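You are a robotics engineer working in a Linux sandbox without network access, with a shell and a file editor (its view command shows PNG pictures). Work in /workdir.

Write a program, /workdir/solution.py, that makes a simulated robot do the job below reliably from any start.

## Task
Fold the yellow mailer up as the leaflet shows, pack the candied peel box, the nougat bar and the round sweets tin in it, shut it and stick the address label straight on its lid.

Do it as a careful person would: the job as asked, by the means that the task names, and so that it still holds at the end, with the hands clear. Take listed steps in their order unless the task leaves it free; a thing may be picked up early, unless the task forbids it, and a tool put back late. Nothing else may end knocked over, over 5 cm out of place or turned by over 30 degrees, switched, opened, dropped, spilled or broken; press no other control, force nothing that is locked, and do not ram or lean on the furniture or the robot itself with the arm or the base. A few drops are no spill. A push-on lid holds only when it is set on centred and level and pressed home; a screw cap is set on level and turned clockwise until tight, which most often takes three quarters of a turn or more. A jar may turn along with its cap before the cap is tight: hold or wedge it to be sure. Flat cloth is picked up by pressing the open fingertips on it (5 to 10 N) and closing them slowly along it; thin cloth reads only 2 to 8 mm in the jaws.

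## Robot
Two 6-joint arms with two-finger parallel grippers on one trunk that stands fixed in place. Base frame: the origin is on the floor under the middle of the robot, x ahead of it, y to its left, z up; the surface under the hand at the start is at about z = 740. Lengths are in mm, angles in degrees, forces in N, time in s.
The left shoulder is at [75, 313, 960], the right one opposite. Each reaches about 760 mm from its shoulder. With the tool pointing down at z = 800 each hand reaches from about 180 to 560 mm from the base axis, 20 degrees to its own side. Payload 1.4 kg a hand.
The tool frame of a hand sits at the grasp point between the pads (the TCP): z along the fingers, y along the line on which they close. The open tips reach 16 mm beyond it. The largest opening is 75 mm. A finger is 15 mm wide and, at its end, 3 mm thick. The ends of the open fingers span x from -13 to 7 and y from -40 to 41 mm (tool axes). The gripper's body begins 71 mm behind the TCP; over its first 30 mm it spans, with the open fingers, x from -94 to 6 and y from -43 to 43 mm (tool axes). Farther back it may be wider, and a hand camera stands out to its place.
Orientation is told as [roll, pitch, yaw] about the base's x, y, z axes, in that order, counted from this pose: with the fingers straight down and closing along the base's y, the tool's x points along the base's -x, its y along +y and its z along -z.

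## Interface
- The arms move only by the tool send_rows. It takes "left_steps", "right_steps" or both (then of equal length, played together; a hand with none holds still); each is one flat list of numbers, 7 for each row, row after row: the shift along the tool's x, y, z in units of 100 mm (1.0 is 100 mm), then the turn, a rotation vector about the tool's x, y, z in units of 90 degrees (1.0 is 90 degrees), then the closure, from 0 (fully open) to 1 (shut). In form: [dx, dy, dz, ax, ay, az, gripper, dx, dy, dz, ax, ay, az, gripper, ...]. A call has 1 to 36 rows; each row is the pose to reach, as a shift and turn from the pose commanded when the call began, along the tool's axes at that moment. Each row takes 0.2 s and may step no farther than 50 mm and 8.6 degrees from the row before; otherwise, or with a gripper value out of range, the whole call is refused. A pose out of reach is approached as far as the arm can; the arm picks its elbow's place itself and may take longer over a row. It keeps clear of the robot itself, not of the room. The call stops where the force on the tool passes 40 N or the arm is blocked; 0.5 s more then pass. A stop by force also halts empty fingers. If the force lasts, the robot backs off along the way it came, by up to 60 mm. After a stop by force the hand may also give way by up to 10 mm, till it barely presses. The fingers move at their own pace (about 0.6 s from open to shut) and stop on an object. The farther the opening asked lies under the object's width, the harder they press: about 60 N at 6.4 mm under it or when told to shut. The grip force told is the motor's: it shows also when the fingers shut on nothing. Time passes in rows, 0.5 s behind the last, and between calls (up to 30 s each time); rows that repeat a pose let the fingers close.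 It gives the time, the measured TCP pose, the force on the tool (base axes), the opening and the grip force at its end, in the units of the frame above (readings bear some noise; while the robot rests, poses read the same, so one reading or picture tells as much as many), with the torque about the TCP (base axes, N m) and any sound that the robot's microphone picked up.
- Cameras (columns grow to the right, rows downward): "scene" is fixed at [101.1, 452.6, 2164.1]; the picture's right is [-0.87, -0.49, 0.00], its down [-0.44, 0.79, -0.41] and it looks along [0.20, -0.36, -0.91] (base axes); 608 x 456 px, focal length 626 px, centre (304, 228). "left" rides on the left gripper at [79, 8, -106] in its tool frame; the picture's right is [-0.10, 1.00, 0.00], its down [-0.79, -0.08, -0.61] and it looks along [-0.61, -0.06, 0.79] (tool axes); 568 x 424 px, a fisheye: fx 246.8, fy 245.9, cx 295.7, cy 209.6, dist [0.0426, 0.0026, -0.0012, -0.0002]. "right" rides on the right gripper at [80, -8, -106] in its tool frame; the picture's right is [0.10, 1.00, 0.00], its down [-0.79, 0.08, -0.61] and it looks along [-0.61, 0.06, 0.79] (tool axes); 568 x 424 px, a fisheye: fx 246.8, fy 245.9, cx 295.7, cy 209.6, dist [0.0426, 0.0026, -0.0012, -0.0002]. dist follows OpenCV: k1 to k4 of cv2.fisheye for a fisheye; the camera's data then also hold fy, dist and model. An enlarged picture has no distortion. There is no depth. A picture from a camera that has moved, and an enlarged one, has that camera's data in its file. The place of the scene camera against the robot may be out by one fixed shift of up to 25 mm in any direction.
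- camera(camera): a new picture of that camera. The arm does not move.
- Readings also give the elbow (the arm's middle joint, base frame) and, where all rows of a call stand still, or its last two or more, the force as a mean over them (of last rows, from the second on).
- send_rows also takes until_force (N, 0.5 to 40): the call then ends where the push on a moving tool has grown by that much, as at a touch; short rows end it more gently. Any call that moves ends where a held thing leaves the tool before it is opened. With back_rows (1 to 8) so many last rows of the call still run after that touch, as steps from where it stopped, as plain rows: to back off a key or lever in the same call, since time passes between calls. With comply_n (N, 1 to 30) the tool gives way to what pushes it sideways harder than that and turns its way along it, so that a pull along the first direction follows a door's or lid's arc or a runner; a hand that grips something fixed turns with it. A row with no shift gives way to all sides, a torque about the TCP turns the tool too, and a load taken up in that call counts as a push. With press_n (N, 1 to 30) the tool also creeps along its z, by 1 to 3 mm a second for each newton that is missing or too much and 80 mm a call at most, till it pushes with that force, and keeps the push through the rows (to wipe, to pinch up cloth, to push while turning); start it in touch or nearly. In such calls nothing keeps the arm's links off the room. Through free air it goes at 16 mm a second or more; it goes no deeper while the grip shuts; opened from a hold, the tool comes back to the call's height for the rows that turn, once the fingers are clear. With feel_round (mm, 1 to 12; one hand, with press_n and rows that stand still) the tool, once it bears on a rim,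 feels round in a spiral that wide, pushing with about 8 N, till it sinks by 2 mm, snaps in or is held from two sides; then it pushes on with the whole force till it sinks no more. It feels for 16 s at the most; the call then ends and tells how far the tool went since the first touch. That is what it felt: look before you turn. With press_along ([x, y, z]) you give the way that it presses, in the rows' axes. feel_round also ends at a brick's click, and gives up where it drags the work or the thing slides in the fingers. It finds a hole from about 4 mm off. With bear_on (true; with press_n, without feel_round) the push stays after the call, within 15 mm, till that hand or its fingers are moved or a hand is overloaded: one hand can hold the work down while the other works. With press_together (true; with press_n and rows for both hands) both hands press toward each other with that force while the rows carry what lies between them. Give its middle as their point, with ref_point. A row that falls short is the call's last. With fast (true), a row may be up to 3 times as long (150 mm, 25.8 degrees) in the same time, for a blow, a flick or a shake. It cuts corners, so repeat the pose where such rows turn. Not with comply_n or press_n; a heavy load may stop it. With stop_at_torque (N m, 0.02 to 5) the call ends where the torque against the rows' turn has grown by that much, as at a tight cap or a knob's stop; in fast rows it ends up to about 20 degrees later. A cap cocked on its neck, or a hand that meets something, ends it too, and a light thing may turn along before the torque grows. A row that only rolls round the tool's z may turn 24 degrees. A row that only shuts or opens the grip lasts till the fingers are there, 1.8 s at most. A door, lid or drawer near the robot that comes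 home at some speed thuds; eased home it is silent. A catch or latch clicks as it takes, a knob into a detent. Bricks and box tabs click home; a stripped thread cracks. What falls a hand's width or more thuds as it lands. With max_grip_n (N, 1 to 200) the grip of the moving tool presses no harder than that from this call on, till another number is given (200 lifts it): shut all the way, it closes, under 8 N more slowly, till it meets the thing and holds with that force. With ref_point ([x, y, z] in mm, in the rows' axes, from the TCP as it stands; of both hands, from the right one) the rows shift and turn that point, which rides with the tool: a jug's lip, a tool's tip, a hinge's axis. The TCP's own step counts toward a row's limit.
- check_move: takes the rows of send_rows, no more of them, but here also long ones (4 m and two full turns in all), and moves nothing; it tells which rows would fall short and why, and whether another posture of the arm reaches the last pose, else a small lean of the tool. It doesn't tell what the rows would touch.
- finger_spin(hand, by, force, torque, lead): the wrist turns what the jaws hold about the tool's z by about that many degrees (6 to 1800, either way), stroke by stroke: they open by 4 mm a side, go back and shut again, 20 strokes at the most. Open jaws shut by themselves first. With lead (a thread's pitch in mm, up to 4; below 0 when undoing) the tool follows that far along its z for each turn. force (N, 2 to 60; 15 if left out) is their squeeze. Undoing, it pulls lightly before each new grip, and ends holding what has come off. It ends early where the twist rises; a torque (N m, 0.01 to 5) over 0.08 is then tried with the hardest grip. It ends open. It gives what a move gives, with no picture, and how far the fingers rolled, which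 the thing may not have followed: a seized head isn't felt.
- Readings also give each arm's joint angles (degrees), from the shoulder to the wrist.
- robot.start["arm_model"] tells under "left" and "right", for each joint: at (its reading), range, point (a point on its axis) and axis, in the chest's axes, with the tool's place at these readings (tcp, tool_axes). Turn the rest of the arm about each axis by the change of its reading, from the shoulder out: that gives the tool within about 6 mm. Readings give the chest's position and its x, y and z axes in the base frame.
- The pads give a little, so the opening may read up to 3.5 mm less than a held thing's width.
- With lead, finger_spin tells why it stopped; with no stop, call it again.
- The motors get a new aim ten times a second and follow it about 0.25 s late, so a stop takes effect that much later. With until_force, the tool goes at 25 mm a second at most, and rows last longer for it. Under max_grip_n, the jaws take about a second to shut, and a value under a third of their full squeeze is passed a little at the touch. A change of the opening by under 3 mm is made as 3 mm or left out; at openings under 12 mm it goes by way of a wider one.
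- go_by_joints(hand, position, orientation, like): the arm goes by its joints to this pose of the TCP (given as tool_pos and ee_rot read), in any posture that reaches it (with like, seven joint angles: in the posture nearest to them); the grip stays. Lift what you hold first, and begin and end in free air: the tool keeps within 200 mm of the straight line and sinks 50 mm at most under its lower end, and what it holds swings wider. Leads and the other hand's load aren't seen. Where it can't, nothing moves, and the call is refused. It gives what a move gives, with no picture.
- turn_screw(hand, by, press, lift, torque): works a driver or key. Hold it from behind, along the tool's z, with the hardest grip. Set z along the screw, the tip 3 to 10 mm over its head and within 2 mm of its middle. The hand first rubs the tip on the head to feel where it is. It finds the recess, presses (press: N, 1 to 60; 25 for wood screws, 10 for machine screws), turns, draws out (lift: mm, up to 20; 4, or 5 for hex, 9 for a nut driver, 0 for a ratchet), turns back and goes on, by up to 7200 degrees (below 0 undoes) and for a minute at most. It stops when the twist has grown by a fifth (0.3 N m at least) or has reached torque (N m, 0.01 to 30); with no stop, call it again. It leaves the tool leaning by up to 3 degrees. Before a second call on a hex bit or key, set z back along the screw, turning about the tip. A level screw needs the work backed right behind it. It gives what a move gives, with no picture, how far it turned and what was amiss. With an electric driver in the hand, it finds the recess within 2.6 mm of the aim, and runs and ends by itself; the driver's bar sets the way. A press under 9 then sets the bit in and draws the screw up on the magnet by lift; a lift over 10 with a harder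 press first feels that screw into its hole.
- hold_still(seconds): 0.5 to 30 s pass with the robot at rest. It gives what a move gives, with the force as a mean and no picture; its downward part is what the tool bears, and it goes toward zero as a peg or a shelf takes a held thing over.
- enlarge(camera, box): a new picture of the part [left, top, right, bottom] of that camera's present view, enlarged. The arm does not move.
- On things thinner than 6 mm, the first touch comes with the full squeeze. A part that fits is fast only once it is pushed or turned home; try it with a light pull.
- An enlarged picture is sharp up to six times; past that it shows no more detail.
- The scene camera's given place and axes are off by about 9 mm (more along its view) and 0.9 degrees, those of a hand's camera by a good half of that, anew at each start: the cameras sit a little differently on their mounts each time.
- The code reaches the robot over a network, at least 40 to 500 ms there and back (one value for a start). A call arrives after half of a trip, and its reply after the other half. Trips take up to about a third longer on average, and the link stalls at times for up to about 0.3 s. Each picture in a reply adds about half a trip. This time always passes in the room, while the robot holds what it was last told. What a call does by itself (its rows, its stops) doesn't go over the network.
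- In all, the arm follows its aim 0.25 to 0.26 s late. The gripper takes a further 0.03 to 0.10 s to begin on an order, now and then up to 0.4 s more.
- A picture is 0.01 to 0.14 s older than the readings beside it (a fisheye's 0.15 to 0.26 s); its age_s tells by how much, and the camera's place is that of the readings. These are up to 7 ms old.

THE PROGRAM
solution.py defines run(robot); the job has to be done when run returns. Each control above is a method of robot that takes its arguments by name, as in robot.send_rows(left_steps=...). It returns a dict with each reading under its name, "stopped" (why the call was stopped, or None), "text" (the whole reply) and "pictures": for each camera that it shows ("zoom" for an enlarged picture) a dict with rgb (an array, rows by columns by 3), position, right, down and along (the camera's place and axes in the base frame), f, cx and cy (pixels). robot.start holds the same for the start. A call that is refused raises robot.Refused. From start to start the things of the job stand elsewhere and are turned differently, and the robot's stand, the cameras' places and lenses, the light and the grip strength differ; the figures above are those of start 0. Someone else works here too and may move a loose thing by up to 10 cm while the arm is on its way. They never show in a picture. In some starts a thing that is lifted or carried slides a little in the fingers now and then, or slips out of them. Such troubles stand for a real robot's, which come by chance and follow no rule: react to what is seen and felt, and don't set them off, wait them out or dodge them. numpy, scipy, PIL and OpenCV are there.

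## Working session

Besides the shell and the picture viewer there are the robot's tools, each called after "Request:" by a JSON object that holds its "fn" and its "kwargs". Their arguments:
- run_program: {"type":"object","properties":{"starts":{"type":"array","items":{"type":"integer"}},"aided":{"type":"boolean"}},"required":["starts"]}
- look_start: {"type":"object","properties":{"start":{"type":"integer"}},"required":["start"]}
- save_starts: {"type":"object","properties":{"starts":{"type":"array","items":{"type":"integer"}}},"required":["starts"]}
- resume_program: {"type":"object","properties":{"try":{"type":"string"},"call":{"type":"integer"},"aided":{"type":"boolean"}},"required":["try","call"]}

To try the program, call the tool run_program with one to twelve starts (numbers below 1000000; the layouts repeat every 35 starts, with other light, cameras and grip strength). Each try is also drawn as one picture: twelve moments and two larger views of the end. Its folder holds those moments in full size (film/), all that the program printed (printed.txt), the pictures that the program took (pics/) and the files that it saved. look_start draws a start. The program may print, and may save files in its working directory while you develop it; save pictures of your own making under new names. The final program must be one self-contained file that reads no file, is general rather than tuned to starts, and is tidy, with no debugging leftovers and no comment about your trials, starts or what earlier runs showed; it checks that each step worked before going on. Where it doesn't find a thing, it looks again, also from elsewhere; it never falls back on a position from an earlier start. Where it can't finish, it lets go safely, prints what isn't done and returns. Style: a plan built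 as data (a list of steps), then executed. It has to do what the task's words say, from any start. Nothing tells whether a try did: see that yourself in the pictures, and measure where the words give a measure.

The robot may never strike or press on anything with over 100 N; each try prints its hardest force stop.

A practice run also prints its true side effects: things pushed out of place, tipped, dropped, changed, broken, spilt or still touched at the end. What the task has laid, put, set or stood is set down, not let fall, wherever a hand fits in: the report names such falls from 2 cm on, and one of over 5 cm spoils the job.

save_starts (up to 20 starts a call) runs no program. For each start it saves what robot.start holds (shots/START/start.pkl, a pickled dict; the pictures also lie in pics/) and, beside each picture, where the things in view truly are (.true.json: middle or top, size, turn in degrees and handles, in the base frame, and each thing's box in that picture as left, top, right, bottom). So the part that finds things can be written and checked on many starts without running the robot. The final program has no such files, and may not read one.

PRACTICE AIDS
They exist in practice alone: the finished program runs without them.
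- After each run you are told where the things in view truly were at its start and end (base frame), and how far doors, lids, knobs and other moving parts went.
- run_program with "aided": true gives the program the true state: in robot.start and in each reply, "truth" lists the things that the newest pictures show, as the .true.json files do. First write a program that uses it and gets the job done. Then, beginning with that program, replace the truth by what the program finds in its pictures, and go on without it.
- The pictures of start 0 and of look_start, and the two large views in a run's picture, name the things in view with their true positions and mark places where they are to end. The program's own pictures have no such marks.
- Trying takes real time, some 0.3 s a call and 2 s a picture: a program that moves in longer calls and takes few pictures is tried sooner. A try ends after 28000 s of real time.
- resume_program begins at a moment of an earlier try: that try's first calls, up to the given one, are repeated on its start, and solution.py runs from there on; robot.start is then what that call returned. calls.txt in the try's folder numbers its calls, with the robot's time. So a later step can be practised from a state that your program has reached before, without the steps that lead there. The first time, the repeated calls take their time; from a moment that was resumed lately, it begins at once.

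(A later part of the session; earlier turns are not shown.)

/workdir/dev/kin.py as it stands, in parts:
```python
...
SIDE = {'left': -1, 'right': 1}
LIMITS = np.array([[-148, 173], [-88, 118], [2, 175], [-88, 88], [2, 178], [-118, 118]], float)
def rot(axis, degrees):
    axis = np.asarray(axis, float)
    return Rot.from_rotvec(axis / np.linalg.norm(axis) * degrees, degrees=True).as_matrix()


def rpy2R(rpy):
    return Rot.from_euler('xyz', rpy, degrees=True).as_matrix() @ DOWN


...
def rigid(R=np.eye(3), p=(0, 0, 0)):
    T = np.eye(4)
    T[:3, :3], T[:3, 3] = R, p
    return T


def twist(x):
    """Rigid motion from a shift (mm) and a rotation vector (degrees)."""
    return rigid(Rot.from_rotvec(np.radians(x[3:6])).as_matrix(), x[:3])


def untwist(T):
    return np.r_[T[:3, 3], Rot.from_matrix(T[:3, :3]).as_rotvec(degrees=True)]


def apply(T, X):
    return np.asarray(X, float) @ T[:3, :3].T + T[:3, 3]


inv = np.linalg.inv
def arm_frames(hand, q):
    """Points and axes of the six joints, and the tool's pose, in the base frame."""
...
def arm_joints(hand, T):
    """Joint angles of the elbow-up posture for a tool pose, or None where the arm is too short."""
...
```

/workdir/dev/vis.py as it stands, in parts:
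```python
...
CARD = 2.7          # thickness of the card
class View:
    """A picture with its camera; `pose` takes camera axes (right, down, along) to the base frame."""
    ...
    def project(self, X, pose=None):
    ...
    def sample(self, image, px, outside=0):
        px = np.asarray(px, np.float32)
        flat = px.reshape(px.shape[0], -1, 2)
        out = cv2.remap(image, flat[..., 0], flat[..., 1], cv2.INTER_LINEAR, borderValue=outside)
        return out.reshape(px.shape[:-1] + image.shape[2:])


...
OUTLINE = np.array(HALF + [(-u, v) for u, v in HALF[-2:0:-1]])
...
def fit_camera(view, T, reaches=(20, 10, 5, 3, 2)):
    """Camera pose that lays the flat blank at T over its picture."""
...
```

```bash
cd /workdir; cat > /tmp/k.py <<'EOF'
import sys,pickle,glob; sys.path.insert(0,'dev')
from vis import *
np.set_printoptions(suppress=True,linewidth=200)
log,Z=pickle.load(open(sorted(glob.glob('runs/*/log.pkl'))[-1],'rb'))
print({l for _,r,_ in log for l in r}, {r['stopped'] for _,r,_ in log})
for h in ('left','right'):
    rd=[rigid(rpy2R(r[h+'_ee_rot']),r[h+'_tool_pos']) for _,r,_ in log]
    Q=np.array([arm_joints(h,T) for T in rd])
    TQ=[]
    for q,(_,r,_) in zip(Q,log):
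        P,A,T=arm_frames(h,q); f=np.r_[r.get(h+'_mean force',r[h+'_force']),r[h+'_wrist_torque']]
        TQ.append([ (np.cross(T[:3,3]-P[j],f[:3])*1e-3+f[3:])@A[j] for j in range(6)])
    TQ=np.array(TQ)
    def f(x,full=False):
        QC=np.array([arm_joints(h,rd[0]@twist(x[:6])@inv(rd[0])@rigid(c[h][1],c[h][0])) for _,_,c in log])
        if full: return QC-Q
        return np.ravel((QC-Q)+TQ*x[6:12]-x[12:18]*[0,1,1,1,0,0])
    s=least_squares(f,np.zeros(18)); print(h,np.round(s.x,2),'K',np.round(57.3/s.x[6:12],1),np.round(s.fun.reshape(-1,6).std(0),2))
    E=f(s.x,True)
    if h=='right':
      for i in range(0,24): print(log[i][0],np.round(E[i],2),np.round(Q[i]-Q[i-1],1),np.round(TQ[i],2))
ims=[z[3]['rgb'][:,:,::-1] for z in Z]
print({k:v for k,v in Z[0][3].items() if k!='rgb'},[z[2] for z in Z])
cv2.imwrite('pics/t.png',np.vstack([np.hstack(ims[:2]),np.hstack(ims[2:])]))
EOF
python3 /tmp/k.py
```

```text
{"right joints allow a turn about the tool's z of", 'left_elbow', 'right_tool_pos', 'chest axes', 'right_force', 'time_s', 'right_elbow', 'left_mean force', 'right_ee_rot', 'left_force', 'right_wrist_torque', 'right_joint angles', 'right_grip_width', 'left_grip_width', "left joints allow a turn about the tool's z of", 'left_tool_pos', 'left_joint angles', 'left_ee_rot', 'text', 'left_wrist_torque', 'arm_model', 'stopped', 'chest position', 'right_mean force', 'left_grasp_force', 'right_grasp_force'} {None}
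left [-1.37 -0.12  0.44 -0.17  0.77 -0.03  0.81 -1.22  1.07 -0.87 -1.53  6.63 40.1   0.89 -0.37  0.07  0.    0.  ] K [ 71.2 -46.8  53.8 -65.6 -37.4   8.6] [0.28 0.83 0.31 0.8  0.77 0.99]
right [-4.99  1.08  1.93  0.2   1.06  0.13  0.35 -0.77  1.21 -1.25 -1.59  6.04 55.5   2.09 -1.21  0.15  0.    0.  ] K [164.8 -74.8  47.5 -46.  -36.1   9.5] [0.37 0.56 0.39 0.93 0.85 1.08]
start [ 0.9   1.69 -1.24  0.44  0.6   1.04] [-31.9  -6.   -6.9  28.8  29.1  28.4] [-0.14 -0.09 -0.21 -0.12  0.13 -0.04]
m [ 0.15  2.77 -2.77  0.03 -0.14  1.29] [42.9  6.3  1.9 -7.8 -0.6 41.4] [ 0.27  0.24  0.85  0.63 -0.07 -0.02]
h [ 0.1   2.82 -2.75  0.05 -0.15  0.23] [ 0.1 -0.1 -0.  -0.   0.   1.1] [-0.06  0.28  0.96  0.63  0.09 -0.1 ]
h [ 0.03  2.7  -2.67  0.19 -0.18  0.26] [ 0.1  0.1 -0.1 -0.1  0.  -0. ] [-0.08  0.42  1.14  0.75  0.09 -0.05]
m [-0.31  2.64 -0.31 -0.5  -1.5  -3.13] [-14.   -6.2  25.4 -31.  -23.  -92.3] [ 0.19 -0.44 -0.45 -0.06 -0.15  0.03]
s [-0.32  2.2  -0.4  -0.38 -0.67 -0.77] [-0.1 -0.   1.1 -0.7 -0.8 -2.5] [-0.12 -0.28 -0.52 -0.22  0.07 -0.03]
s [-0.21  1.77 -0.55 -0.37 -0.67 -0.7 ] [-0.2 -0.   1.2 -0.6 -0.  -0.2] [ 0.16  0.05 -0.21 -0.18 -0.06  0.01]
m [ 0.01  2.8  -2.77  2.55  0.86  2.16] [ 26.3  10.7 -20.6  10.   33.1  94.7] [-0.11  0.22  0.85  0.6   0.04 -0.06]
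h [-0.05  2.69 -2.62  1.26  0.26  0.33] [ 0.1  0.1 -0.2  1.3  0.6  1.8] [-0.18  0.5   1.25  0.75  0.07 -0.1 ]
s [ 0.03  2.24 -2.38  1.32  0.34  0.5 ] [ 0.4 -0.   0.   0.3 -0.   0.3] [-0.06  0.15  0.8   0.57  0.   -0.09]
s [-0.02  1.79 -2.17  1.33  0.29  0.44] [ 0.5 -0.   0.   0.3  0.1  0.6] [-0.46  0.36  0.5   0.19  0.17 -0.09]
m [-0.07  1.23  0.04  1.54 -2.86 -3.24] [-28.9 -31.4  28.8 -11.8 -47.4 -63.6] [-0.18 -0.2  -0.8  -0.55  0.02 -0.02]
s [-0.06  1.42 -0.06  0.64 -0.89 -0.59] [-1.  -0.   0.   1.7 -2.3 -3.9] [-0.09 -0.19 -0.75 -0.51  0.   -0.06]
s [-0.12  1.55 -0.21  0.74 -0.9  -0.64] [-1.   0.   0.   0.7 -0.3 -1.2] [ 0.05  0.   -0.07 -0.07  0.01  0.01]
m [ 0.25  2.97 -2.8   1.86  1.56 -0.69] [ 14.1  32.3 -24.3  10.6  27.5  -8.7] [-0.18  0.52  1.34  0.82  0.02  0.17]
h [ 0.28  2.97 -2.86  1.57  0.7  -0.57] [-0.  -0.   0.1  0.3  0.9 -0.1] [-0.07  0.33  1.06  0.69  0.01  0.13]
s [-0.13  2.91 -2.53  1.42  0.66 -0.8 ] [-0.2 -0.   0.  -0.   0.  -0.4] [ 0.06  0.37  0.82  0.45 -0.06  0.06]
s [-0.39  2.82 -2.15  1.23  0.72 -0.67] [-0.4  0.  -0.   0.  -0.  -0.8] [-0.16  0.37  1.03  0.66  0.02  0.12]
m [-0.06  2.08 -0.44 -1.16 -1.05  0.83] [ -2.6 -41.7  29.3 -10.1 -14.5   3.1] [-0.02 -0.23 -0.64 -0.31  0.02 -0.06]
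s [ 0.44  1.86 -0.3  -1.01 -0.49  0.83] [ 0.4 -0.5  0.1 -0.1 -0.2  1. ] [-0.1  -0.23 -0.67 -0.36  0.07 -0.08]
s [ 0.36  1.89 -0.19 -0.95 -0.13  0.79] [ 1.  -0.8  0.2 -0.   0.   1. ] [-0.18 -0.2  -0.64 -0.4   0.15 -0.1 ]
m [-0.04  2.88 -2.88  3.19 -0.96 -1.46] [-12.9  39.2 -38.4  20.4  -6.6 -25.2] [0.03 0.11 0.46 0.34 0.09 0.06]
h [-0.07  2.7  -2.57  1.16 -0.87 -0.46] [ 0.   0.2 -0.3  2.  -0.1 -1. ] [ 0.39  0.39  1.12  0.73 -0.05  0.19]
s [ 0.27  2.55 -2.27  1.04 -0.93  0.06] [ 0.1 -0.1 -0.7  0.4  0.1  0. ] [ 0.51  0.65  1.17  0.59 -0.02  0.11]
{'position': array([ 247. ,  211.3, 1056.4]), 'right': array([ 0.1045,  0.9945, -0.0061]), 'down': array([ 0.7932, -0.0796,  0.6038]), 'along': array([ 0.6   , -0.068 , -0.7972]), 'f': 822.1, 'cx': 282.8, 'cy': 355.5, 'age_s': 0.236} [75.1, 75.1, 0.0, 0.0]
```

View /workdir/pics/t.png

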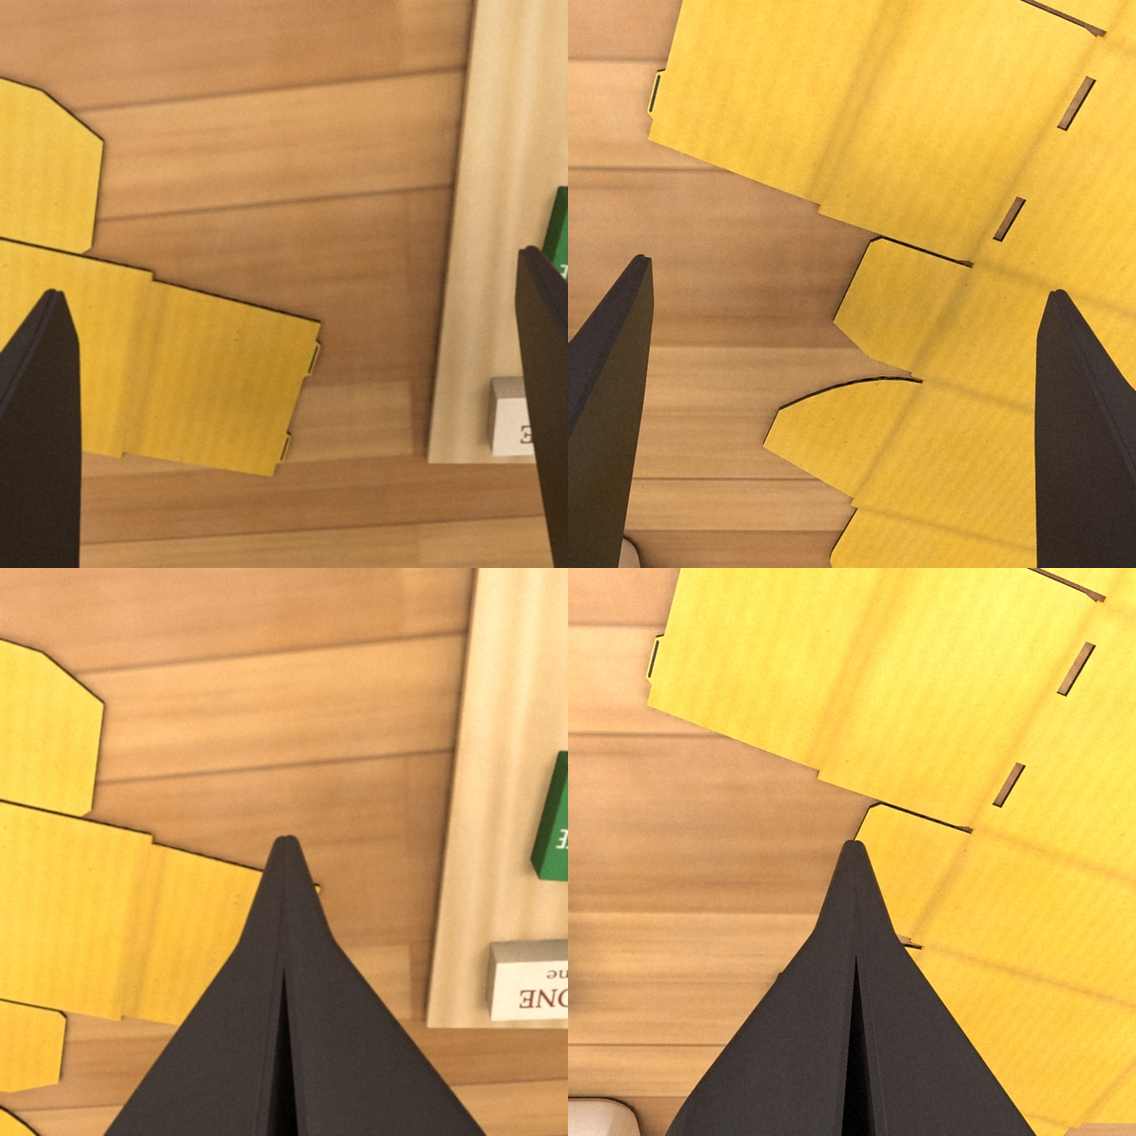

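```bash
cd /workdir
cat >> dev/vis.py <<'EOF'


TABLE = 740.


def flat_pose(x, y, yaw, z=TABLE):
    return rigid(rot([0, 0, 1], yaw), [x, y, z])


def top_view(view, image, T, half, step):
    """The picture as seen from straight above on the plane z = 0 of T; rows run along v, columns along u."""
    uu, vv = np.meshgrid(np.arange(-half[0], half[0] + 1e-6, step), np.arange(-half[1], half[1] + 1e-6, step))
    return view.sample(image, view.project(apply(T, np.stack([uu, vv, 0 * uu], -1))))


def find_blank(view):
    """Pose of the flat blank by its outline, and how well it matches (0 to 1)."""
    step, half, size = 5., 650, 330
    field = top_view(view, view.yellow * (view.bright > 60), flat_pose(400, 0, 0, TABLE + CARD), (half, half), step)
    field = np.clip(field, np.percentile(field[field > 0], 60), None).astype(np.float32)
    best = (-1, None)
    for yaw in range(0, 360, 3):
        shape = np.zeros((int(2 * size / step) + 1,) * 2, np.float32)
        corners = (OUTLINE @ rot([0, 0, 1], yaw)[:2, :2].T + size) / step
        cv2.fillPoly(shape, [np.round(corners * 16).astype(np.int32)], 1, shift=4)
        rim = cv2.dilate(shape, np.ones((11, 11))) - shape
        score = cv2.matchTemplate(field, shape / shape.sum() - rim / rim.sum(), cv2.TM_CCORR)
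        _, top, _, (i, j) = cv2.minMaxLoc(score)
        if top > best[0]:
            best = (top, flat_pose(400 - half + size + i * step, -half + size + j * step, yaw))
    return best[1], best[0]


def fingertips(view, tool, width):
    """The two fingertips in a hand camera's picture: model points (tool axes) and their pixels."""
    tips = np.array([[6, s * (width / 2 + 1), 16] for s in (-1, 1)])
    guess = view.project(apply(tool, tips))
    up = np.array([guess[1, 1] - guess[0, 1], guess[0, 0] - guess[1, 0]])
    up /= np.linalg.norm(up)
    dark = (view.bright < 0.42 * np.percentile(view.bright, 75)).astype(np.uint8)
    core = cv2.morphologyEx(dark, cv2.MORPH_OPEN, np.ones((7, 7)))
    count, labels = cv2.connectedComponents(core)
    found = []
    for tip, px in zip(tips, guess):
        i, j = np.round(view.project(apply(tool, tip + [-8, 0, -22]))).astype(int)
        near = labels[max(j - 40, 0):j + 40, max(i - 60, 0):i + 60]
        if not near.any():
            return None
        finger = (labels == np.bincount(near[near > 0]).argmax()).astype(np.uint8)
        pts = np.argwhere(cv2.dilate(finger, np.ones((5, 5))) & dark)[:, ::-1].astype(float)
        height = pts @ up
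        end = pts[height > height.max() - 3].mean(0)
        found.append(end + up * (height.max() - end @ up))
    found = np.array(found)
    return (tips, found) if np.abs(found - guess).max() < 70 else None
EOF
cat > dev/ctl.py <<'EOF'
from vis import *

HANDS = ('left', 'right')
STIFFNESS = np.radians([80, 80, 80, 10, 10, 10.])      # N m a degree


class Trouble(Exception):
    """A step that can't be carried on."""


def gravity(hand, q):
    """Torque (N m) that the arm's own weight puts on each joint."""
    P, A, T = arm_frames(hand, q)
    masses = [(1.4, (P[1] + P[2]) / 2, 1), (1.0, (P[2] + P[3]) / 2, 2), (0.4, (P[3] + P[4]) / 2, 3), (0.35, P[4], 4),
              (0.65, apply(T, [-35, 0, -95]), 5)]
    return np.array([sum(9.81e-3 * m * ((c - P[j])[0] * A[j, 1] - (c - P[j])[1] * A[j, 0]) for m, c, k in masses if k >= j)
                     for j in range(6)])


def between(A, B, t):
    d = untwist(inv(A) @ B)
    return A @ twist(d * t)


def distance(A, B):
    d = untwist(inv(A) @ B)
    return np.linalg.norm(d[:3]), np.linalg.norm(d[3:])


TIP = np.array([0, 0, 16.])


class Arm:
    """One arm: what it reads, where its tool truly is, and what it was last told."""

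    def __init__(self, hand, reply):
        self.hand = hand
        self.offset, self.flex, self.play = np.zeros(6), np.array([0, .1, .1, .8, .8, 0]), 0.25
        self.friction = np.array([0.3, 0.9, 1.4, 1.1, 0.7, 0.55])
        self.mount = np.eye(4)
        self.heading = np.zeros(6)
        self.slack, self.q = 0., None
        self.read(reply)
        self.told = self.reading.copy()
        self.goal, self.force, self.grip = self.pose, np.zeros(3), 0.

    def read(self, reply):
        self.reading = rigid(rpy2R(reply[self.hand + '_ee_rot']), reply[self.hand + '_tool_pos'])
        self.width = reply[self.hand + '_grip_width']
        q = np.delete(reply[self.hand + '_joint angles'], 2)
        fine = arm_joints(self.hand, self.reading)
        q = fine if fine is not None and np.abs(fine - q).max() < 0.3 else q
        if self.q is not None:
            self.slack = float(np.clip(self.slack + (q[0] - self.q[0]) / 0.25, -1, 1))
        self.q = q

    def error(self, q, slack):
        """True joint angles less the read ones."""
        return self.offset + self.flex * gravity(self.hand, q) - np.eye(6)[0] * self.play * slack

    @property
    def pose(self):
        return arm_frames(self.hand, self.q + self.error(self.q, self.slack))[2]

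    @property
    def tip(self):
        return apply(self.pose, TIP)

    def margin(self, T):
        """Degrees left to the nearest joint limit at a true pose."""
        q = arm_joints(self.hand, T)
        if q is None:
            return -99.
        q = q - self.offset
        return float(np.min(np.minimum(q - LIMITS[:, 0], LIMITS[:, 1] - q) - [0, 0, 20, 0, 0, 0]))

    def orders(self, poses, forces):
        """Poses to tell the motors, so that the tool passes these true poses and pushes with these forces."""
        out, at, heading, slack = [], self.q.copy(), self.heading.copy(), self.slack
        for T, force in zip(poses, forces):
            true = arm_joints(self.hand, T)
            if true is None:
                raise Trouble(f'the {self.hand} arm is too short for its path')
            q = true - self.error(true, slack)
            if abs(q[0] - at[0]) > 0.3:
                slack = np.sign(q[0] - at[0])
                q = true - self.error(true, slack)
            moved = np.abs(q - at) > 0.12
            heading = np.where(moved, np.sign(q - at), heading)
            at = np.where(moved, q, at)
            P, A, _ = arm_frames(self.hand, true)
            torque = np.sum(np.cross(apply(T, TIP) - P, force) * A, 1) * 1e-3
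            order = np.clip(q + heading * self.friction + torque / STIFFNESS, LIMITS[:, 0] + 2, LIMITS[:, 1] - 2)
            out.append(arm_frames(self.hand, order)[2])
        self.heading, self.aimed, self.ordered = heading, q, order
        return out


class Rig:
    """Both arms and the cameras."""

    def __init__(self, robot):
        self.robot, self.reply = robot, robot.start
        self.arm = {h: Arm(h, robot.start) for h in HANDS}
        self.scene = View(robot.start['pictures']['scene'])
        self.heard = []

    def take(self, reply):
        self.reply = reply
        for arm in self.arm.values():
            arm.read(reply)

    def wait(self, seconds):
        self.take(self.robot.hold_still(seconds=seconds))

    def move(self, speed=150., settle=0, force=None, grip=None, options=None, **paths):
        """Take the tools through true poses (one, or a list), pushing with `force` ({hand: N}) at the end."""
        paths = {h: [self.arm[h].goal] + (list(p) if isinstance(p, list) else [p]) for h, p in paths.items()}
        dense = {}
        for h, path in paths.items():
            costs = [max(d / speed, a / min(speed / 4, 32)) / 0.2 for d, a in map(distance, path, path[1:])]
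            dense[h] = (path, np.r_[0, np.cumsum(np.maximum(costs, 1e-6))])
        rows = max(int(np.ceil(marks[-1] - 1e-3)) for _, marks in dense.values()) or 1
        told = {}
        for h, (path, marks) in dense.items():
            arm = self.arm[h]
            at = np.interp(np.linspace(0, marks[-1], rows + 1)[1:], marks, np.arange(len(path)))
            poses = [between(path[k], path[k + 1], t - k) for t in at for k in [min(int(t), len(path) - 2)]]
            push = np.asarray((force or {}).get(h, np.zeros(3)), float)
            told[h] = arm.orders(poses, [arm.force + (push - arm.force) * min(1, (k + 1) / min(rows, 3)) for k in range(rows)])
            arm.goal, arm.force, arm.grip = path[-1], push, (grip or {}).get(h, arm.grip)
        self.send(told, settle, options or {})

    def send(self, told, settle, options):
        last, rows = {h: self.arm[h].told for h in told}, []
        for k in range(len(next(iter(told.values())))):
            n = max(int(max(d / 48, a / 8.3)) + 1 for d, a in (distance(last[h], told[h][k]) for h in told))
            rows += [{h: between(last[h], told[h][k], (i + 1) / n) for h in told} for i in range(n)]
            last = rows[-1]
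        rows += [last] * settle
        for first in range(0, len(rows), 36):
            part, steps = rows[first:first + 36], {}
            for h in told:
                arm = self.arm[h]
                back = inv(arm.told)
                steps[h + '_steps'] = [float(x) for row in part
                                       for x in (*untwist(back @ row[h]) / [100, 100, 100, 90, 90, 90], arm.grip)]
            self.take(self.robot.send_rows(**steps, **options))
            for h in told:
                self.arm[h].told = part[-1][h]
            if self.reply['stopped']:
                for h in told:
                    arm = self.arm[h]
                    arm.told, arm.goal, arm.force, arm.heading = arm.reading.copy(), arm.pose, np.zeros(3), np.zeros(6)
                return

    def trim(self, hand, gain=1.):
        """In free air and at rest: learn what the motors were truly told from where the arm has got to."""
        arm = self.arm[hand]
        arm.told = arm_frames(hand, arm.ordered + gain * (arm.q - arm.aimed))[2]

    def reach(self, speed=150., within=1.5, grip=None, **paths):
        """Move through free air, and correct till the fingertips are there."""
        self.move(speed, 2, grip=grip, **paths)
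        for _ in range(3):
            off = {}
            for h in paths:
                arm = self.arm[h]
                if not self.reply['stopped']:
                    self.trim(h)
                T = paths[h][-1] if isinstance(paths[h], list) else paths[h]
                if np.linalg.norm(arm.tip - apply(T, TIP)) > within or distance(arm.pose, T)[1] > max(within, 1.5):
                    off[h] = T
            if not off:
                return
            paths = off
            self.move(speed, 1, **paths)

    def look(self, camera, box=None):
        """A new picture, with the camera where it truly is."""
        if box is None:
            view = View(self.robot.camera(camera=camera)['pictures'][camera])
        else:
            view = View(self.robot.enlarge(camera=camera, box=[int(x) for x in box])['pictures']['zoom'])
        if camera == 'scene':
            view.pose = self.scene.pose.copy()
        else:
            arm = self.arm[camera]
            view.pose = arm.pose @ arm.told_mount @ arm.mount
        return view

    def zoom(self, points, margin=10):
        """The scene camera's picture of the part where these points lie."""
        px = self.scene.project(points)
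        height, width = self.scene.rgb.shape[:2]
        low, high = np.clip(px.min(0) - margin, 0, [width - 40, height - 40]), np.clip(px.max(0) + margin, 40, [width, height])
        return self.look('scene', [*low, *high])


def tool_pose(tip, along, straight):
    """Tool pose with the fingertips' middle at `tip`, the fingers `along`, and their straight edge (the camera's side) toward `straight`."""
    z = np.asarray(along, float) / np.linalg.norm(along)
    x = np.asarray(straight, float) - z * (np.asarray(straight, float) @ z)
    x /= np.linalg.norm(x)
    return rigid(np.array([x, np.cross(z, x), z]).T, np.asarray(tip, float) - 16 * z)


def park_pose(hand):
    return tool_pose([230, -470 * SIDE[hand], 960], [0, 0, -1], [-1, 0, 0])


def survey_poses(arm, blank):
    """Poses from which a hand's camera sees the flat blank, with the joints well spread."""
    s, poses = SIDE[arm.hand], []
    out = blank[:3, 3] - [60, -300 * s, TABLE]
    out /= np.linalg.norm(out)
    across = np.cross([0, 0, s], out)
    for ahead, aside, height, lean, tilt, spin in [(-70, -60, 150, 0, 0, -40), (-110, 10, 90, 35, -20, -10), (-20, -70, 80, 25, 30, 50),
                                                   (20, 0, 110, 10, 0, 0), (40, 60, 90, 40, 15, 30), (-40, 80, 100, 15, -25, -45),
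                                                   (-60, 20, 70, 50, 20, -20), (-30, -30, 130, 0, -10, 80)]:
        R = rot(out, -s * tilt) @ rot(np.cross(out, [0, 0, 1]), lean) @ rot([0, 0, s], spin)
        T = tool_pose(blank[:3, 3] + ahead * out + aside * across + [0, 0, height], R @ [0, 0, -1], R @ -out)
        if arm.margin(T) > 8:
            poses.append(T)
    return poses


def calibrate(rig, blank, sights, tips):
    """Fit both arms' errors, the hand cameras' mounts and the blank's pose to what the cameras saw."""
    loads = [gravity(h, q) for h, q, _, _ in sights]
    usual = np.r_[np.zeros(6), [.1, .1, .8, .8], .25, np.zeros(6)]
    spread = np.r_[np.full(6, 2.), [.08, .15, .6, .6], .1, [4, 4, 10, .7, .7, .7]]

    def unpack(x):
        for h, part in zip(HANDS, x[3:].reshape(2, -1)):
            arm, p = rig.arm[h], usual + spread * part
            arm.offset, arm.flex, arm.play, arm.mount = p[:6], np.r_[0, p[6:10], 0], p[10], twist(p[11:])
        return blank @ twist([x[0] * 20, x[1] * 20, 0, 0, 0, x[2] * 1.5])

    def misfits(x):
        T, out = unpack(x), []
        for (h, q, slack, camera), load in zip(sights, loads):
            arm = rig.arm[h]
            model = arm_frames(h, q + arm.offset + arm.flex * load - np.eye(6)[0] * arm.play * slack)[2]
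            out.append(untwist(inv(model) @ T @ camera @ inv(arm.told_mount @ arm.mount)))
        return np.array(out)

    def errors(x):
        out = [np.ravel(misfits(x) / [1.2, 1.2, 1.2, .3, .3, .3]), x]
        for h, view, points, px in tips:
            arm = rig.arm[h]
            out.append(np.ravel(view.project(points, arm.told_mount @ arm.mount) - px) / 1.)
        return np.concatenate(out)

    x = least_squares(errors, np.zeros(3 + 2 * len(usual)), loss='soft_l1', f_scale=2., max_nfev=12).x
    return unpack(x), np.linalg.norm(misfits(x)[:, :3], axis=1)


def survey(rig):
    """Find the flat blank, and use it as a target to calibrate the arms and the cameras."""
    rig.reach(220, 30, **{h: park_pose(h) for h in HANDS})
    view = rig.look('scene')
    blank, score = find_blank(view)
    rig.scene.pose = fit_camera(view, blank, (8, 4, 2))[0]
    view = rig.zoom(apply(blank, np.c_[OUTLINE, 0 * OUTLINE[:, 0]]))
    rig.scene.pose, misfit, seen = fit_camera(view, blank, (6, 3, 2))
    sights, tips = [], []
    for h in HANDS:
        arm, lags = rig.arm[h], []
        for T in survey_poses(arm, blank):
            rig.move(220, 4, **{h: T})
            lags.append((arm.heading, arm.ordered - arm.q, arm.q))
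            raw = View(rig.robot.camera(camera=h)['pictures'][h])
            arm.told_mount = inv(arm.reading) @ raw.told
            pose, misfit, seen = fit_camera(raw, blank, (40, 25, 12, 6, 3, 2))
            if seen.sum() > 70 and np.median(np.abs(misfit)) < 0.7:
                sights.append((h, arm.q.copy(), arm.slack, inv(blank) @ pose))
            if len([t for t in tips if t[0] == h]) < 2:
                close = View(rig.robot.enlarge(camera=h, box=[206, 130, 386, 260])['pictures']['zoom'])
                found = fingertips(close, arm.reading, arm.width)
                if found:
                    tips.append((h, close, *found))
        heading, lag, q = map(np.array, zip(*lags))
        for j in range(6):
            design = np.c_[heading[:, j], np.ones(len(q)), (q[:, j] - q[:, j].mean()) / 30]
            weights = np.diag([1, 0.01, 1.])
            fit = np.linalg.lstsq(np.r_[design, weights], np.r_[lag[:, j], arm.friction[j], 0, 0], rcond=None)[0]
            arm.friction[j] = np.clip(fit[0], 0.1, 2.5)
        rig.trim(h)
        rig.move(220, **{h: [between(arm.goal, park_pose(h), 0.4) + rigid(np.zeros((3, 3)), [0, 0, 40]) - np.diag([0, 0, 0, 1]), park_pose(h)]})
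    placed, misfit = calibrate(rig, blank, sights, tips)
    rig.scene.pose = placed @ inv(blank) @ rig.scene.pose
    for arm in rig.arm.values():
        arm.goal = arm.pose
    rig.box = placed
    rig.debug = dict(sights=sights, tips=[(h, a, b) for h, _, a, b in tips], misfit=misfit)
EOF
cat > dev/harness.py <<'EOF'
"""Dev only: logs calls, saves the rig's state after each step so a try can be resumed."""
import pickle, os, glob, time, traceback, numpy as np
np.set_printoptions(suppress=True, linewidth=220, precision=1)
LOG = None
def log(*a):
    print(*a, file=LOG, flush=True)
SHORT = {'front wall':'F','back wall':'B','right front ear':'rfe','left front ear':'lfe','right back ear':'rbe','left back ear':'lbe','right outer wall':'rO','left outer wall':'lO',
 'right wall top':'rT','left wall top':'lT','right inner wall':'rI','left inner wall':'lI','right lid wing':'rW','left lid wing':'lW'}
def angles(truth):
    out = []
    for t in truth or []:
        n = t['name'].replace('yellow mailer ', '')
        if 'now' in t and abs(t['now']) > 0.6: out.append(f"{SHORT.get(n, n)}={t['now']:.0f}")
        if t['name'] == 'yellow mailer': out.append(f"box={t['centre']},{t['yaw']},t{t['tilt']}")
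    return ' '.join(sorted(out))
class Spy:
    def __init__(s, robot, n=0):
        s._r, s.n, s.start, s.Refused, s.truth, s.t = robot, n, robot.start, robot.Refused, robot.start.get('truth'), 0
    def __getattr__(s, name):
        f = getattr(s._r, name)
        def call(**kw):
            s.n += 1
            r = f(**kw)
            s.truth = r.get('truth', s.truth); s.t = r.get('time_s', s.t)
            extra = [l for l in r['text'].split('\n') if not l.startswith(('time_s', 'left_', 'right_', 'chest', 'left joints', 'right joints', 'taken')) and 'times; it has' not in l]
            if extra or r['stopped']: log(f'   !{s.n} {name}', r['stopped'], extra)
            return r
        return call
def start(robot, Rig, state=None):
    global LOG
    LOG = open('log.txt', 'w')
    if state:
        run, n = state
        rig = pickle.load(open(glob.glob(f'/workdir/runs/{run}*/state_{n}.pkl')[0], 'rb'))
        rig.robot = Spy(robot, n)
    else:
        rig = Rig(Spy(robot))
    return rig
def save(rig, name=''):
    spy = rig.robot; rig.robot = None; reply = rig.reply
    rig.reply = {k: v for k, v in reply.items() if k not in ('pictures', 'truth')}
    pickle.dump(rig, open(f'state_{spy.n}.pkl', 'wb')); rig.robot = spy
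    log(f'== {name} call {spy.n} t={spy.t}', angles(spy.truth))
def note(rig, name='', hands=('left', 'right')):
    B = np.linalg.inv(rig.box); s = ''
    for h in hands:
        a = rig.arm[h]; tip = B[:3, :3] @ a.tip + B[:3, 3]; g = B @ a.goal
        s += f" {h[0]}:{tip} e{tip - (g[:3, 3] + 16 * g[:3, 2])} w{a.width:.0f}"
    log(f'{rig.robot.n} {name}{s} |', angles(rig.robot.truth))
def snap(rig, name, half=200, centre=(0, 40, 40), hands=()):
    import cv2
    from kin import apply
    c = np.array(centre); 
    v = rig.zoom(apply(rig.box, [c + [a * half, b * half * .8, 0] for a in (-1, 1) for b in (-1, 1)]), 0)
    ims = [v.rgb] + [cv2.resize(rig.look(h).rgb, (611, 456)) for h in hands]
    im = np.ascontiguousarray(np.hstack(ims)[:, :, ::-1]); cv2.putText(im, f'{rig.robot.n} {name}', (5, 18), 0, .6, (255, 255, 255), 2)
    cv2.imwrite(f'snap_{rig.robot.n:04d}.png', im)
    note(rig, name)
EOF
cat > dev/show.py <<'EOF'
import sys,glob,cv2,numpy as np
d=sorted(glob.glob('/workdir/runs/'+(sys.argv[1] if len(sys.argv)>1 and sys.argv[1]!='-' else '')+'*'))[-1]
cols=int(sys.argv[2]) if len(sys.argv)>2 else 3
fs=sorted(glob.glob(d+'/snap_*.png'))
if len(sys.argv)>3: fs=eval('fs['+sys.argv[3]+']')
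tiles=[]
for f in fs:
    im=cv2.imread(f); n=round(im.shape[1]/610)
    tiles+= [cv2.resize(t,(608,456)) for t in np.array_split(im,n,1)]
if tiles:
    tiles+= [0*tiles[0]]*(-len(tiles)%cols)
    im=np.vstack([np.hstack(tiles[i:i+cols]) for i in range(0,len(tiles),cols)])
    k=min(1,1600/im.shape[1],1400/im.shape[0]); cv2.imwrite('/workdir/pics/t.png',cv2.resize(im,None,fx=k,fy=k,interpolation=cv2.INTER_AREA))
print(d,len(fs))
EOF
cat > /tmp/t.py <<'EOF'
import sys,pickle,json,time; sys.path.insert(0,'dev')
from ctl import *
np.set_printoptions(suppress=True,linewidth=200,precision=1)
for s in range(20):
    d=pickle.load(open(f'shots/{s}/start.pkl','rb')); v=View(d['pictures']['scene'])
    m=[t for t in json.load(open(f'shots/{s}/pics/000_scene.true.json'))['things'] if t['name']=='yellow mailer']
    t=time.time(); T,sc=find_blank(v); pose,e,ok=fit_camera(v,T,(8,4,2))
    print(s,round(sc,2),T[:2,3],round(np.degrees(np.arctan2(T[1,0],T[0,0]))),m and (m[0]['centre'],m[0]['yaw']),ok.sum(),round(np.median(abs(e)),2),round(time.time()-t,1),[len(survey_poses(Arm(h,d),T)) for h in HANDS])
log,Z=pickle.load(open('runs/006_start7/log.pkl','rb'))
for z in Z[:2]: print(fingertips(View(z[3]),rigid(z[5][1],z[5][0]),z[2]))
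EOF
python3 /tmp/t.py
```

```text
0 0.3 [425. -55.] -102 ([423.0, -44.0, 741.0], -100.0) 231 0.28 0.2 [5, 7]
1 0.24 [330. -55.] -69 ([364.0, -58.0, 741.0], -70.0) 245 0.24 0.2 [8, 6]
2 0.29 [430. -75.] -75 ([426.0, -100.0, 741.0], -74.0) 244 0.29 0.2 [5, 7]
3 0.35 [455. -55.] -57 ([444.0, -46.0, 741.0], -58.0) 292 0.24 0.2 [5, 8]
4 0.31 [315. 105.] -105 ([312.0, 138.0, 741.0], -106.0) 226 0.19 0.2 [6, 8]
5 0.28 [380.  45.] -108 ([391.0, 70.0, 741.0], -109.0) 226 0.33 0.2 [6, 8]
6 0.26 [345.  75.] -72 ([356.0, 56.0, 741.0], -71.0) 212 0.37 0.2 [6, 8]
7 0.29 [400. -65.] -111 ([415.0, -40.0, 741.0], -110.0) 292 0.21 0.2 [7, 6]
8 0.35 [415. -10.] -105 ([415.0, -6.0, 741.0], -105.0) 290 0.31 0.2 [8, 8]
9 0.37 [430.  20.] -84 ([435.0, 34.0, 741.0], -83.0) 291 0.21 0.2 [8, 8]
10 0.34 [415. -75.] -57 ([404.0, -48.0, 741.0], -58.0) 194 0.22 0.2 [5, 7]
11 0.3 [320.  40.] -66 ([340.0, 60.0, 741.0], -68.0) 234 0.24 0.2 [6, 7]
12 0.29 [350. -25.] -120 ([369.0, -47.0, 741.0], -120.0) 225 0.28 0.2 [7, 6]
13 0.34 [390.  80.] -75 ([372.0, 76.0, 741.0], -75.0) 291 0.33 0.2 [6, 6]
14 0.3 [430. -75.] -87 ([435.0, -54.0, 741.0], -87.0) 226 0.31 0.2 [5, 7]
15 0.27 [350. -20.] -78 ([365.0, 0.0, 741.0], -78.0) 217 0.28 0.2 [7, 6]
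16 0.27 [355.  35.] -123 ([357.0, 28.0, 741.0], -124.0) 230 0.23 0.2 [6, 8]
17 0.26 [345.  15.] -69 ([339.0, 13.0, 741.0], -68.0) 162 0.3 0.2 [6, 7]
18 0.33 [385.  15.] -114 ([387.0, -3.0, 741.0], -113.0) 293 0.32 0.2 [7, 8]
19 0.35 [375.  15.] -63 ([382.0, -4.0, 741.0], -62.0) 256 0.23 0.3 [7, 8]
(array([[  6. , -38.5,  16. ],
       [  6. ,  38.5,  16. ]]), array([[ 51.6, 289.9],
       [562.4, 186.8]]))
(array([[  6. , -38.5,  16. ],
       [  6. ,  38.5,  16. ]]), array([[ 73.5, 254.9],
       [491.8, 289.8]]))
```

```bash
cd /workdir; python3 - <<'EOF'
s=open('dev/ctl.py').read()
old=s[s.index("            if len([t for t in tips if t[0] == h]) < 2:"):s.index("        heading, lag, q = map")]
new='''            if len(closeups) < 3:
                closeups.append(View(rig.robot.enlarge(camera=h, box=[206, 130, 386, 260])['pictures']['zoom']))
        close = closeups[0]
        close.pose, close.bright = arm.told_mount, np.max([c.bright for c in closeups], 0)
        found = fingertips(close, np.eye(4), arm.width)
        if found:
            tips.append((h, close, *found))
'''
s=s.replace(old,new).replace("arm, lags = rig.arm[h], []","arm, lags, closeups = rig.arm[h], [], []")
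open('dev/ctl.py','w').write(s)
EOF
cat > solution.py <<'EOF'
import sys; sys.path.insert(0,'/workdir/dev')
from ctl import *
from harness import *
def run(robot):
    rig=start(robot,Rig)
    try:
        survey(rig); save(rig,'survey')
        log(rig.box, rig.debug['misfit'], rig.debug['tips'])
        for a in rig.arm.values(): log(a.offset,a.flex*10,a.play,untwist(a.mount),a.friction*10)
        B=rig.box
        P=lambda tip,along,st: B@tool_pose(tip,along,st)
        hold=lambda z: P([-30,30,z],[0.55,0,-0.83],[0,0,1])
        rig.reach(left=hold(40),grip={'left':1}); note(rig,'over')
        rig.move(40,2,left=hold(3),force={'left':[0,0,-8]}); note(rig,'hold')
        save(rig,'hold')
        def F(v,z,lean=45): return P([40,v,z],[0,np.sin(np.radians(lean)),-np.cos(np.radians(lean))],[0,0,-1])
        log(rig.arm['right'].margin(F(-140,30)))
        rig.reach(right=F(-140,30),grip={'right':1}); snap(rig,'pre',hands=['right'])
        for z in (10,6,3,0,-3,-6):
            rig.move(30,2,right=F(-140,z)); note(rig,f'z{z}',['right'])
        for v in (-133,-127,-120,-112):
            rig.move(30,2,right=F(v,-3)); note(rig,f'v{v}',['right'])
        snap(rig,'edge',hands=['right']); save(rig,'edge')
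        for z in (3,8,14,20,30):
            rig.move(30,2,right=F(-108,z)); note(rig,f'z{z}',['right'])
        snap(rig,'up',hands=['right']); save(rig,'up')
    except Exception:
        log(traceback.format_exc())
EOF
```

```text
(no output)
```

Request:
{"fn": "run_program", "kwargs": {"starts": [14], "aided": true}}

```text
start 14: the program ran to its end; ended at 118 s after 65 calls; force stops 0; side effects: parcel is still touched; picture: runs/007_start14/film.png
truly, at the start (base frame, mm): yellow mailer middle [435.0, -54.0, 741.0], turned -87.0 degrees; candied peel box middle [536.0, 330.0, 757.0], turned -19.0 degrees; yellow mailer inside top [439.0, -54.0, 743.0], turned -87.0 degrees; nougat bar middle [556.0, 408.0, 757.0], turned -12.0 degrees; round sweets tin middle [516.0, 253.0, 757.0], turned -15.0 degrees; address label middle [438.0, -421.0, 815.0], turned -90.0 degrees; yellow mailer right front ear middle [352.0, -168.0, 741.0], turned to -0.0 degrees (shut 90.0, open 0.0); yellow mailer front wall middle [345.0, -59.0, 741.0], turned to 0.0 degrees (shut 90.0, open 0.0); yellow mailer right outer wall middle [442.0, -179.0, 741.0], turned to -0.0 degrees (shut 90.0, open 0.0); yellow mailer right wall top middle [444.0, -219.0, 741.0], turned to 0.0 degrees (shut 90.0, open 0.0); yellow mailer left front ear middle [340.0, 50.0, 741.0], turned to -0.0 degrees (shut 90.0, open 0.0); yellow mailer right inner wall middle [446.0, -258.0, 741.0], turned to 0.0 degrees (shut 90.0, open 0.0); yellow mailer right back ear middle [530.0, -158.0, 741.0], turned to 0.0 degrees (shut 90.0, open 0.0); yellow mailer back wall middle [525.0, -49.0, 741.0], turned to -0.0 degrees (shut 90.0, open 0.0); yellow mailer left outer wall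 middle [428.0, 70.0, 741.0], turned to -0.0 degrees (shut 90.0, open 0.0); yellow mailer left wall top middle [426.0, 110.0, 741.0], turned to 0.0 degrees (shut 90.0, open 0.0)
truly, at the end (base frame, mm): yellow mailer middle [436.0, -56.0, 741.0], turned -87.0 degrees; candied peel box middle [536.0, 330.0, 757.0], turned -19.0 degrees; yellow mailer inside top [440.0, -55.0, 743.0], turned -87.0 degrees; nougat bar middle [556.0, 408.0, 757.0], turned -12.0 degrees; round sweets tin middle [516.0, 253.0, 757.0], turned -15.0 degrees; address label middle [438.0, -421.0, 815.0], turned -90.0 degrees; yellow mailer left outer wall middle [429.0, 69.0, 742.0], turned to 0.0 degrees (shut 90.0, open 0.0); yellow mailer back wall middle [527.0, -51.0, 741.0], turned to 0.0 degrees (shut 90.0, open 0.0); yellow mailer left back ear middle [519.0, 58.0, 742.0], turned to 0.0 degrees (shut 90.0, open 0.0); yellow mailer front wall middle [346.0, -61.0, 742.0], turned to 0.0 degrees (shut 90.0, open 0.0); yellow mailer left wall top middle [427.0, 109.0, 742.0], turned to -0.0 degrees (shut 90.0, open 0.0); yellow mailer left front ear middle [341.0, 48.0, 742.0], turned to 0.0 degrees (shut 90.0, open 0.0); yellow mailer left inner wall middle [425.0, 148.0, 742.0], turned to -0.0 degrees (shut 90.0, open 0.0); yellow mailer lid middle [615.0, -46.0, 741.0], turned to -0.0 degrees (shut 90.0, open 0.0); yellow mailer right back ear middle [531.0, -160.0, 742.0], turned to 0.0 degrees (shut 90.0, open 0.0); yellow mailer right outer wall middle [443.0, -180.0, 741.0], turned to -0.0 degrees (shut 90.0, open 0.0)
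truly, parts that move: yellow mailer right front ear turns from 90 (shut) to 0 (open) degrees: -0 at the start, -0 to -0 on the way, -0 at the end; yellow mailer front wall turns from 90 (shut) to 0 (open) degrees: 0 at the start, 0 to 0 on the way, 0 at the end; yellow mailer right outer wall turns from 90 (shut) to 0 (open) degrees: -0 at the start, -0 to -0 on the way, -0 at the end; yellow mailer right wall top turns from 90 (shut) to 0 (open) degrees: 0 at the start, 0 to 0 on the way, 0 at the end; yellow mailer left front ear turns from 90 (shut) to 0 (open) degrees: -0 at the start, -0 to -0 on the way, 0 at the end; yellow mailer right inner wall turns from 90 (shut) to 0 (open) degrees: 0 at the start, 0 to 0 on the way, 0 at the end; yellow mailer right back ear turns from 90 (shut) to 0 (open) degrees: 0 at the start, 0 to 0 on the way, 0 at the end; yellow mailer back wall turns from 90 (shut) to 0 (open) degrees: -0 at the start, -0 to -0 on the way, 0 at the end
```

```bash
cd /workdir; python3 dev/show.py - 2; cat $(ls -d runs/* | tail -1)/log.txt
```

```text
/workdir/runs/007_start14 3
== survey call 35 t=74.8 box=[435.0, -54.0, 741.0],-87.0,t0
[[  0.    1.    0.  427.5]
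 [ -1.    0.    0.  -57.3]
 [  0.    0.    1.  740. ]
 [  0.    0.    0.    1. ]] [0.6 1.3 1.3 0.8 1.  1.  0.9 0.6 1.8 1.6 1.7 0.6] [('left', array([[  6. , -38.5,  16. ],
       [  6. ,  38.5,  16. ]]), array([[ 42.5, 262.8],
       [463. , 229.9]])), ('right', array([[  6. , -38.5,  16. ],
       [  6. ,  38.5,  16. ]]), array([[ 61.6, 224.9],
       [477.5, 261.9]]))]
[ 1.2 -1.1  0.4 -0.2  2.1 -1.1] [0.  0.7 1.1 7.6 9.  0. ] 0.15601207061546263 [ 5.3 -2.2  9.4 -0.2  0.1 -0.4] [ 3.8 15.1  9.9 11.   9.3  5.4]
[-0.  -0.9  0.   1.6  1.1  1.4] [0.  0.6 1.3 8.3 8.7 0. ] 0.19562011269032512 [ 2.2 -0.4  8.  -0.   0.2 -0.1] [ 3.7 12.6 12.6  8.1  6.3  9.1]
   !37 send_rows None ['left hand out of reach, approached as far as the arm can: row 1 (row 1: joint 6 at its end (1 is at the shoulder); short by 3.0 mm and 3.0 degrees)']
   !38 send_rows None ['left hand out of reach, approached as far as the arm can: row 1 (row 1: joint 6 at its end (1 is at the shoulder); short by 8.0 mm and 4.0 degrees)']
   !39 send_rows None ['left hand out of reach, approached as far as the arm can: row 1 (row 1: joint 6 at its end (1 is at the shoulder); short by 7.0 mm and 8.0 degrees)']
39 over l:[-24.8  24.7  42.9] e[ 5.2 -5.3  2.9] w0 r:[ 399.5 -222.5  225.8] e[ 0.3 -0.9  0.2] w75 | box=[435.0, -54.0, 741.0],-87.0,t0
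40 hold l:[-34.5  16.9   3.3] e[ -4.5 -13.1   0.3] w0 r:[ 399.5 -222.5  225.8] e[ 0.3 -0.9  0.2] w75 | box=[435.0, -55.0, 741.0],-87.0,t0
== hold call 40 t=86.2 box=[435.0, -55.0, 741.0],-87.0,t0
1.619618117143517
   !41 send_rows None ["right hand out of reach, approached as far as the arm can: row 6 (row 6: the arm would meet the robot's body; short by 13.0 mm and 1.0 degrees)"]
   !42 send_rows None ["right hand out of reach, approached as far as the arm can: row 1 (row 1: the arm would meet the robot's body; short by 42.0 mm and 4.0 degrees)"]
   !43 send_rows None ["right hand out of reach, approached as far as the arm can: row 1 (row 1: the arm would meet the robot's body; short by 43.0 mm and 4.0 degrees)"]
   !44 send_rows None ["right hand out of reach, approached as far as the arm can: row 1 (row 1: the arm would meet the robot's body; short by 41.0 mm and 4.0 degrees)"]
46 pre l:[-34.1  17.1   3.3] e[ -4.1 -12.9   0.3] w0 r:[ 255.1 -189.7  149.1] e[215.1 -49.7 119.1] w0 | box=[436.0, -55.0, 741.0],-87.0,t0
   !47 send_rows None ["right hand out of reach, approached as far as the arm can: row 1 (row 1: the arm would meet the robot's body; short by 5.0 mm and 0.0 degrees)"]
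47 z10 r:[ 255.1 -189.9  148.6] e[215.1 -49.9 138.6] w0 | box=[436.0, -55.0, 741.0],-87.0,t0
   !48 send_rows None ["right hand out of reach, approached as far as the arm can: row 1 (row 1: the arm would meet the robot's body; short by 4.0 mm and 0.0 degrees)"]
48 z6 r:[ 255.1 -189.8  148.6] e[215.1 -49.8 142.6] w0 | box=[436.0, -55.0, 741.0],-87.0,t0
49 z3 r:[ 255.1 -189.8  148.6] e[215.1 -49.8 145.6] w0 | box=[436.0, -55.0, 741.0],-87.0,t0
50 z0 r:[ 255.1 -189.8  148.6] e[215.1 -49.8 148.6] w0 | box=[436.0, -55.0, 741.0],-87.0,t0
   !51 send_rows None ["right hand out of reach, approached as far as the arm can: row 2 (row 2: the arm would meet the robot's body; short by 3.0 mm and 0.0 degrees)"]
51 z-3 r:[ 255.1 -189.8  148.6] e[215.1 -49.8 151.6] w0 | box=[436.0, -55.0, 741.0],-87.0,t0
52 z-6 r:[ 255.1 -189.8  148.6] e[215.1 -49.8 154.6] w0 | box=[436.0, -55.0, 741.0],-87.0,t0
53 v-133 r:[ 241.7 -168.4  150.3] e[201.7 -35.4 153.3] w0 | box=[436.0, -55.0, 741.0],-87.0,t0
54 v-127 r:[ 248.5 -175.7  145.4] e[208.5 -48.7 148.4] w0 | box=[436.0, -55.0, 741.0],-87.0,t0
55 v-120 r:[ 243.2 -162.2  136.8] e[203.2 -42.2 139.8] w0 | box=[436.0, -56.0, 741.0],-87.0,t0
56 v-112 r:[ 243.5 -154.4  133.2] e[203.5 -42.4 136.2] w0 | box=[436.0, -56.0, 741.0],-87.0,t0
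58 edge l:[-33.6  17.7   3.2] e[ -3.6 -12.3   0.2] w0 r:[ 243.5 -154.4  133.2] e[203.5 -42.4 136.2] w0 | box=[436.0, -56.0, 741.0],-87.0,t0
== edge call 58 t=107.4 box=[436.0, -56.0, 741.0],-87.0,t0
59 z3 r:[ 245.6 -134.5  149.2] e[205.6 -26.5 146.2] w0 | box=[436.0, -56.0, 741.0],-87.0,t0
60 z8 r:[ 249.1 -145.9  147.8] e[209.1 -37.9 139.8] w0 | box=[436.0, -56.0, 741.0],-87.0,t0
61 z14 r:[ 248.9 -150.5  147. ] e[208.9 -42.5 133. ] w0 | box=[436.0, -56.0, 741.0],-87.0,t0
62 z20 r:[ 249.  -151.3  150.3] e[209.  -43.3 130.3] w0 | box=[436.0, -56.0, 741.0],-87.0,t0
63 z30 r:[ 242.9 -123.6  176.8] e[202.9 -15.6 146.8] w0 | box=[436.0, -56.0, 741.0],-87.0,t0
65 up l:[-33.5  17.7   3.3] e[ -3.5 -12.3   0.3] w0 r:[ 242.9 -123.6  176.8] e[202.9 -15.6 146.8] w0 | box=[436.0, -56.0, 741.0],-87.0,t0
== up call 65 t=116.4 box=[436.0, -56.0, 741.0],-87.0,t0
```

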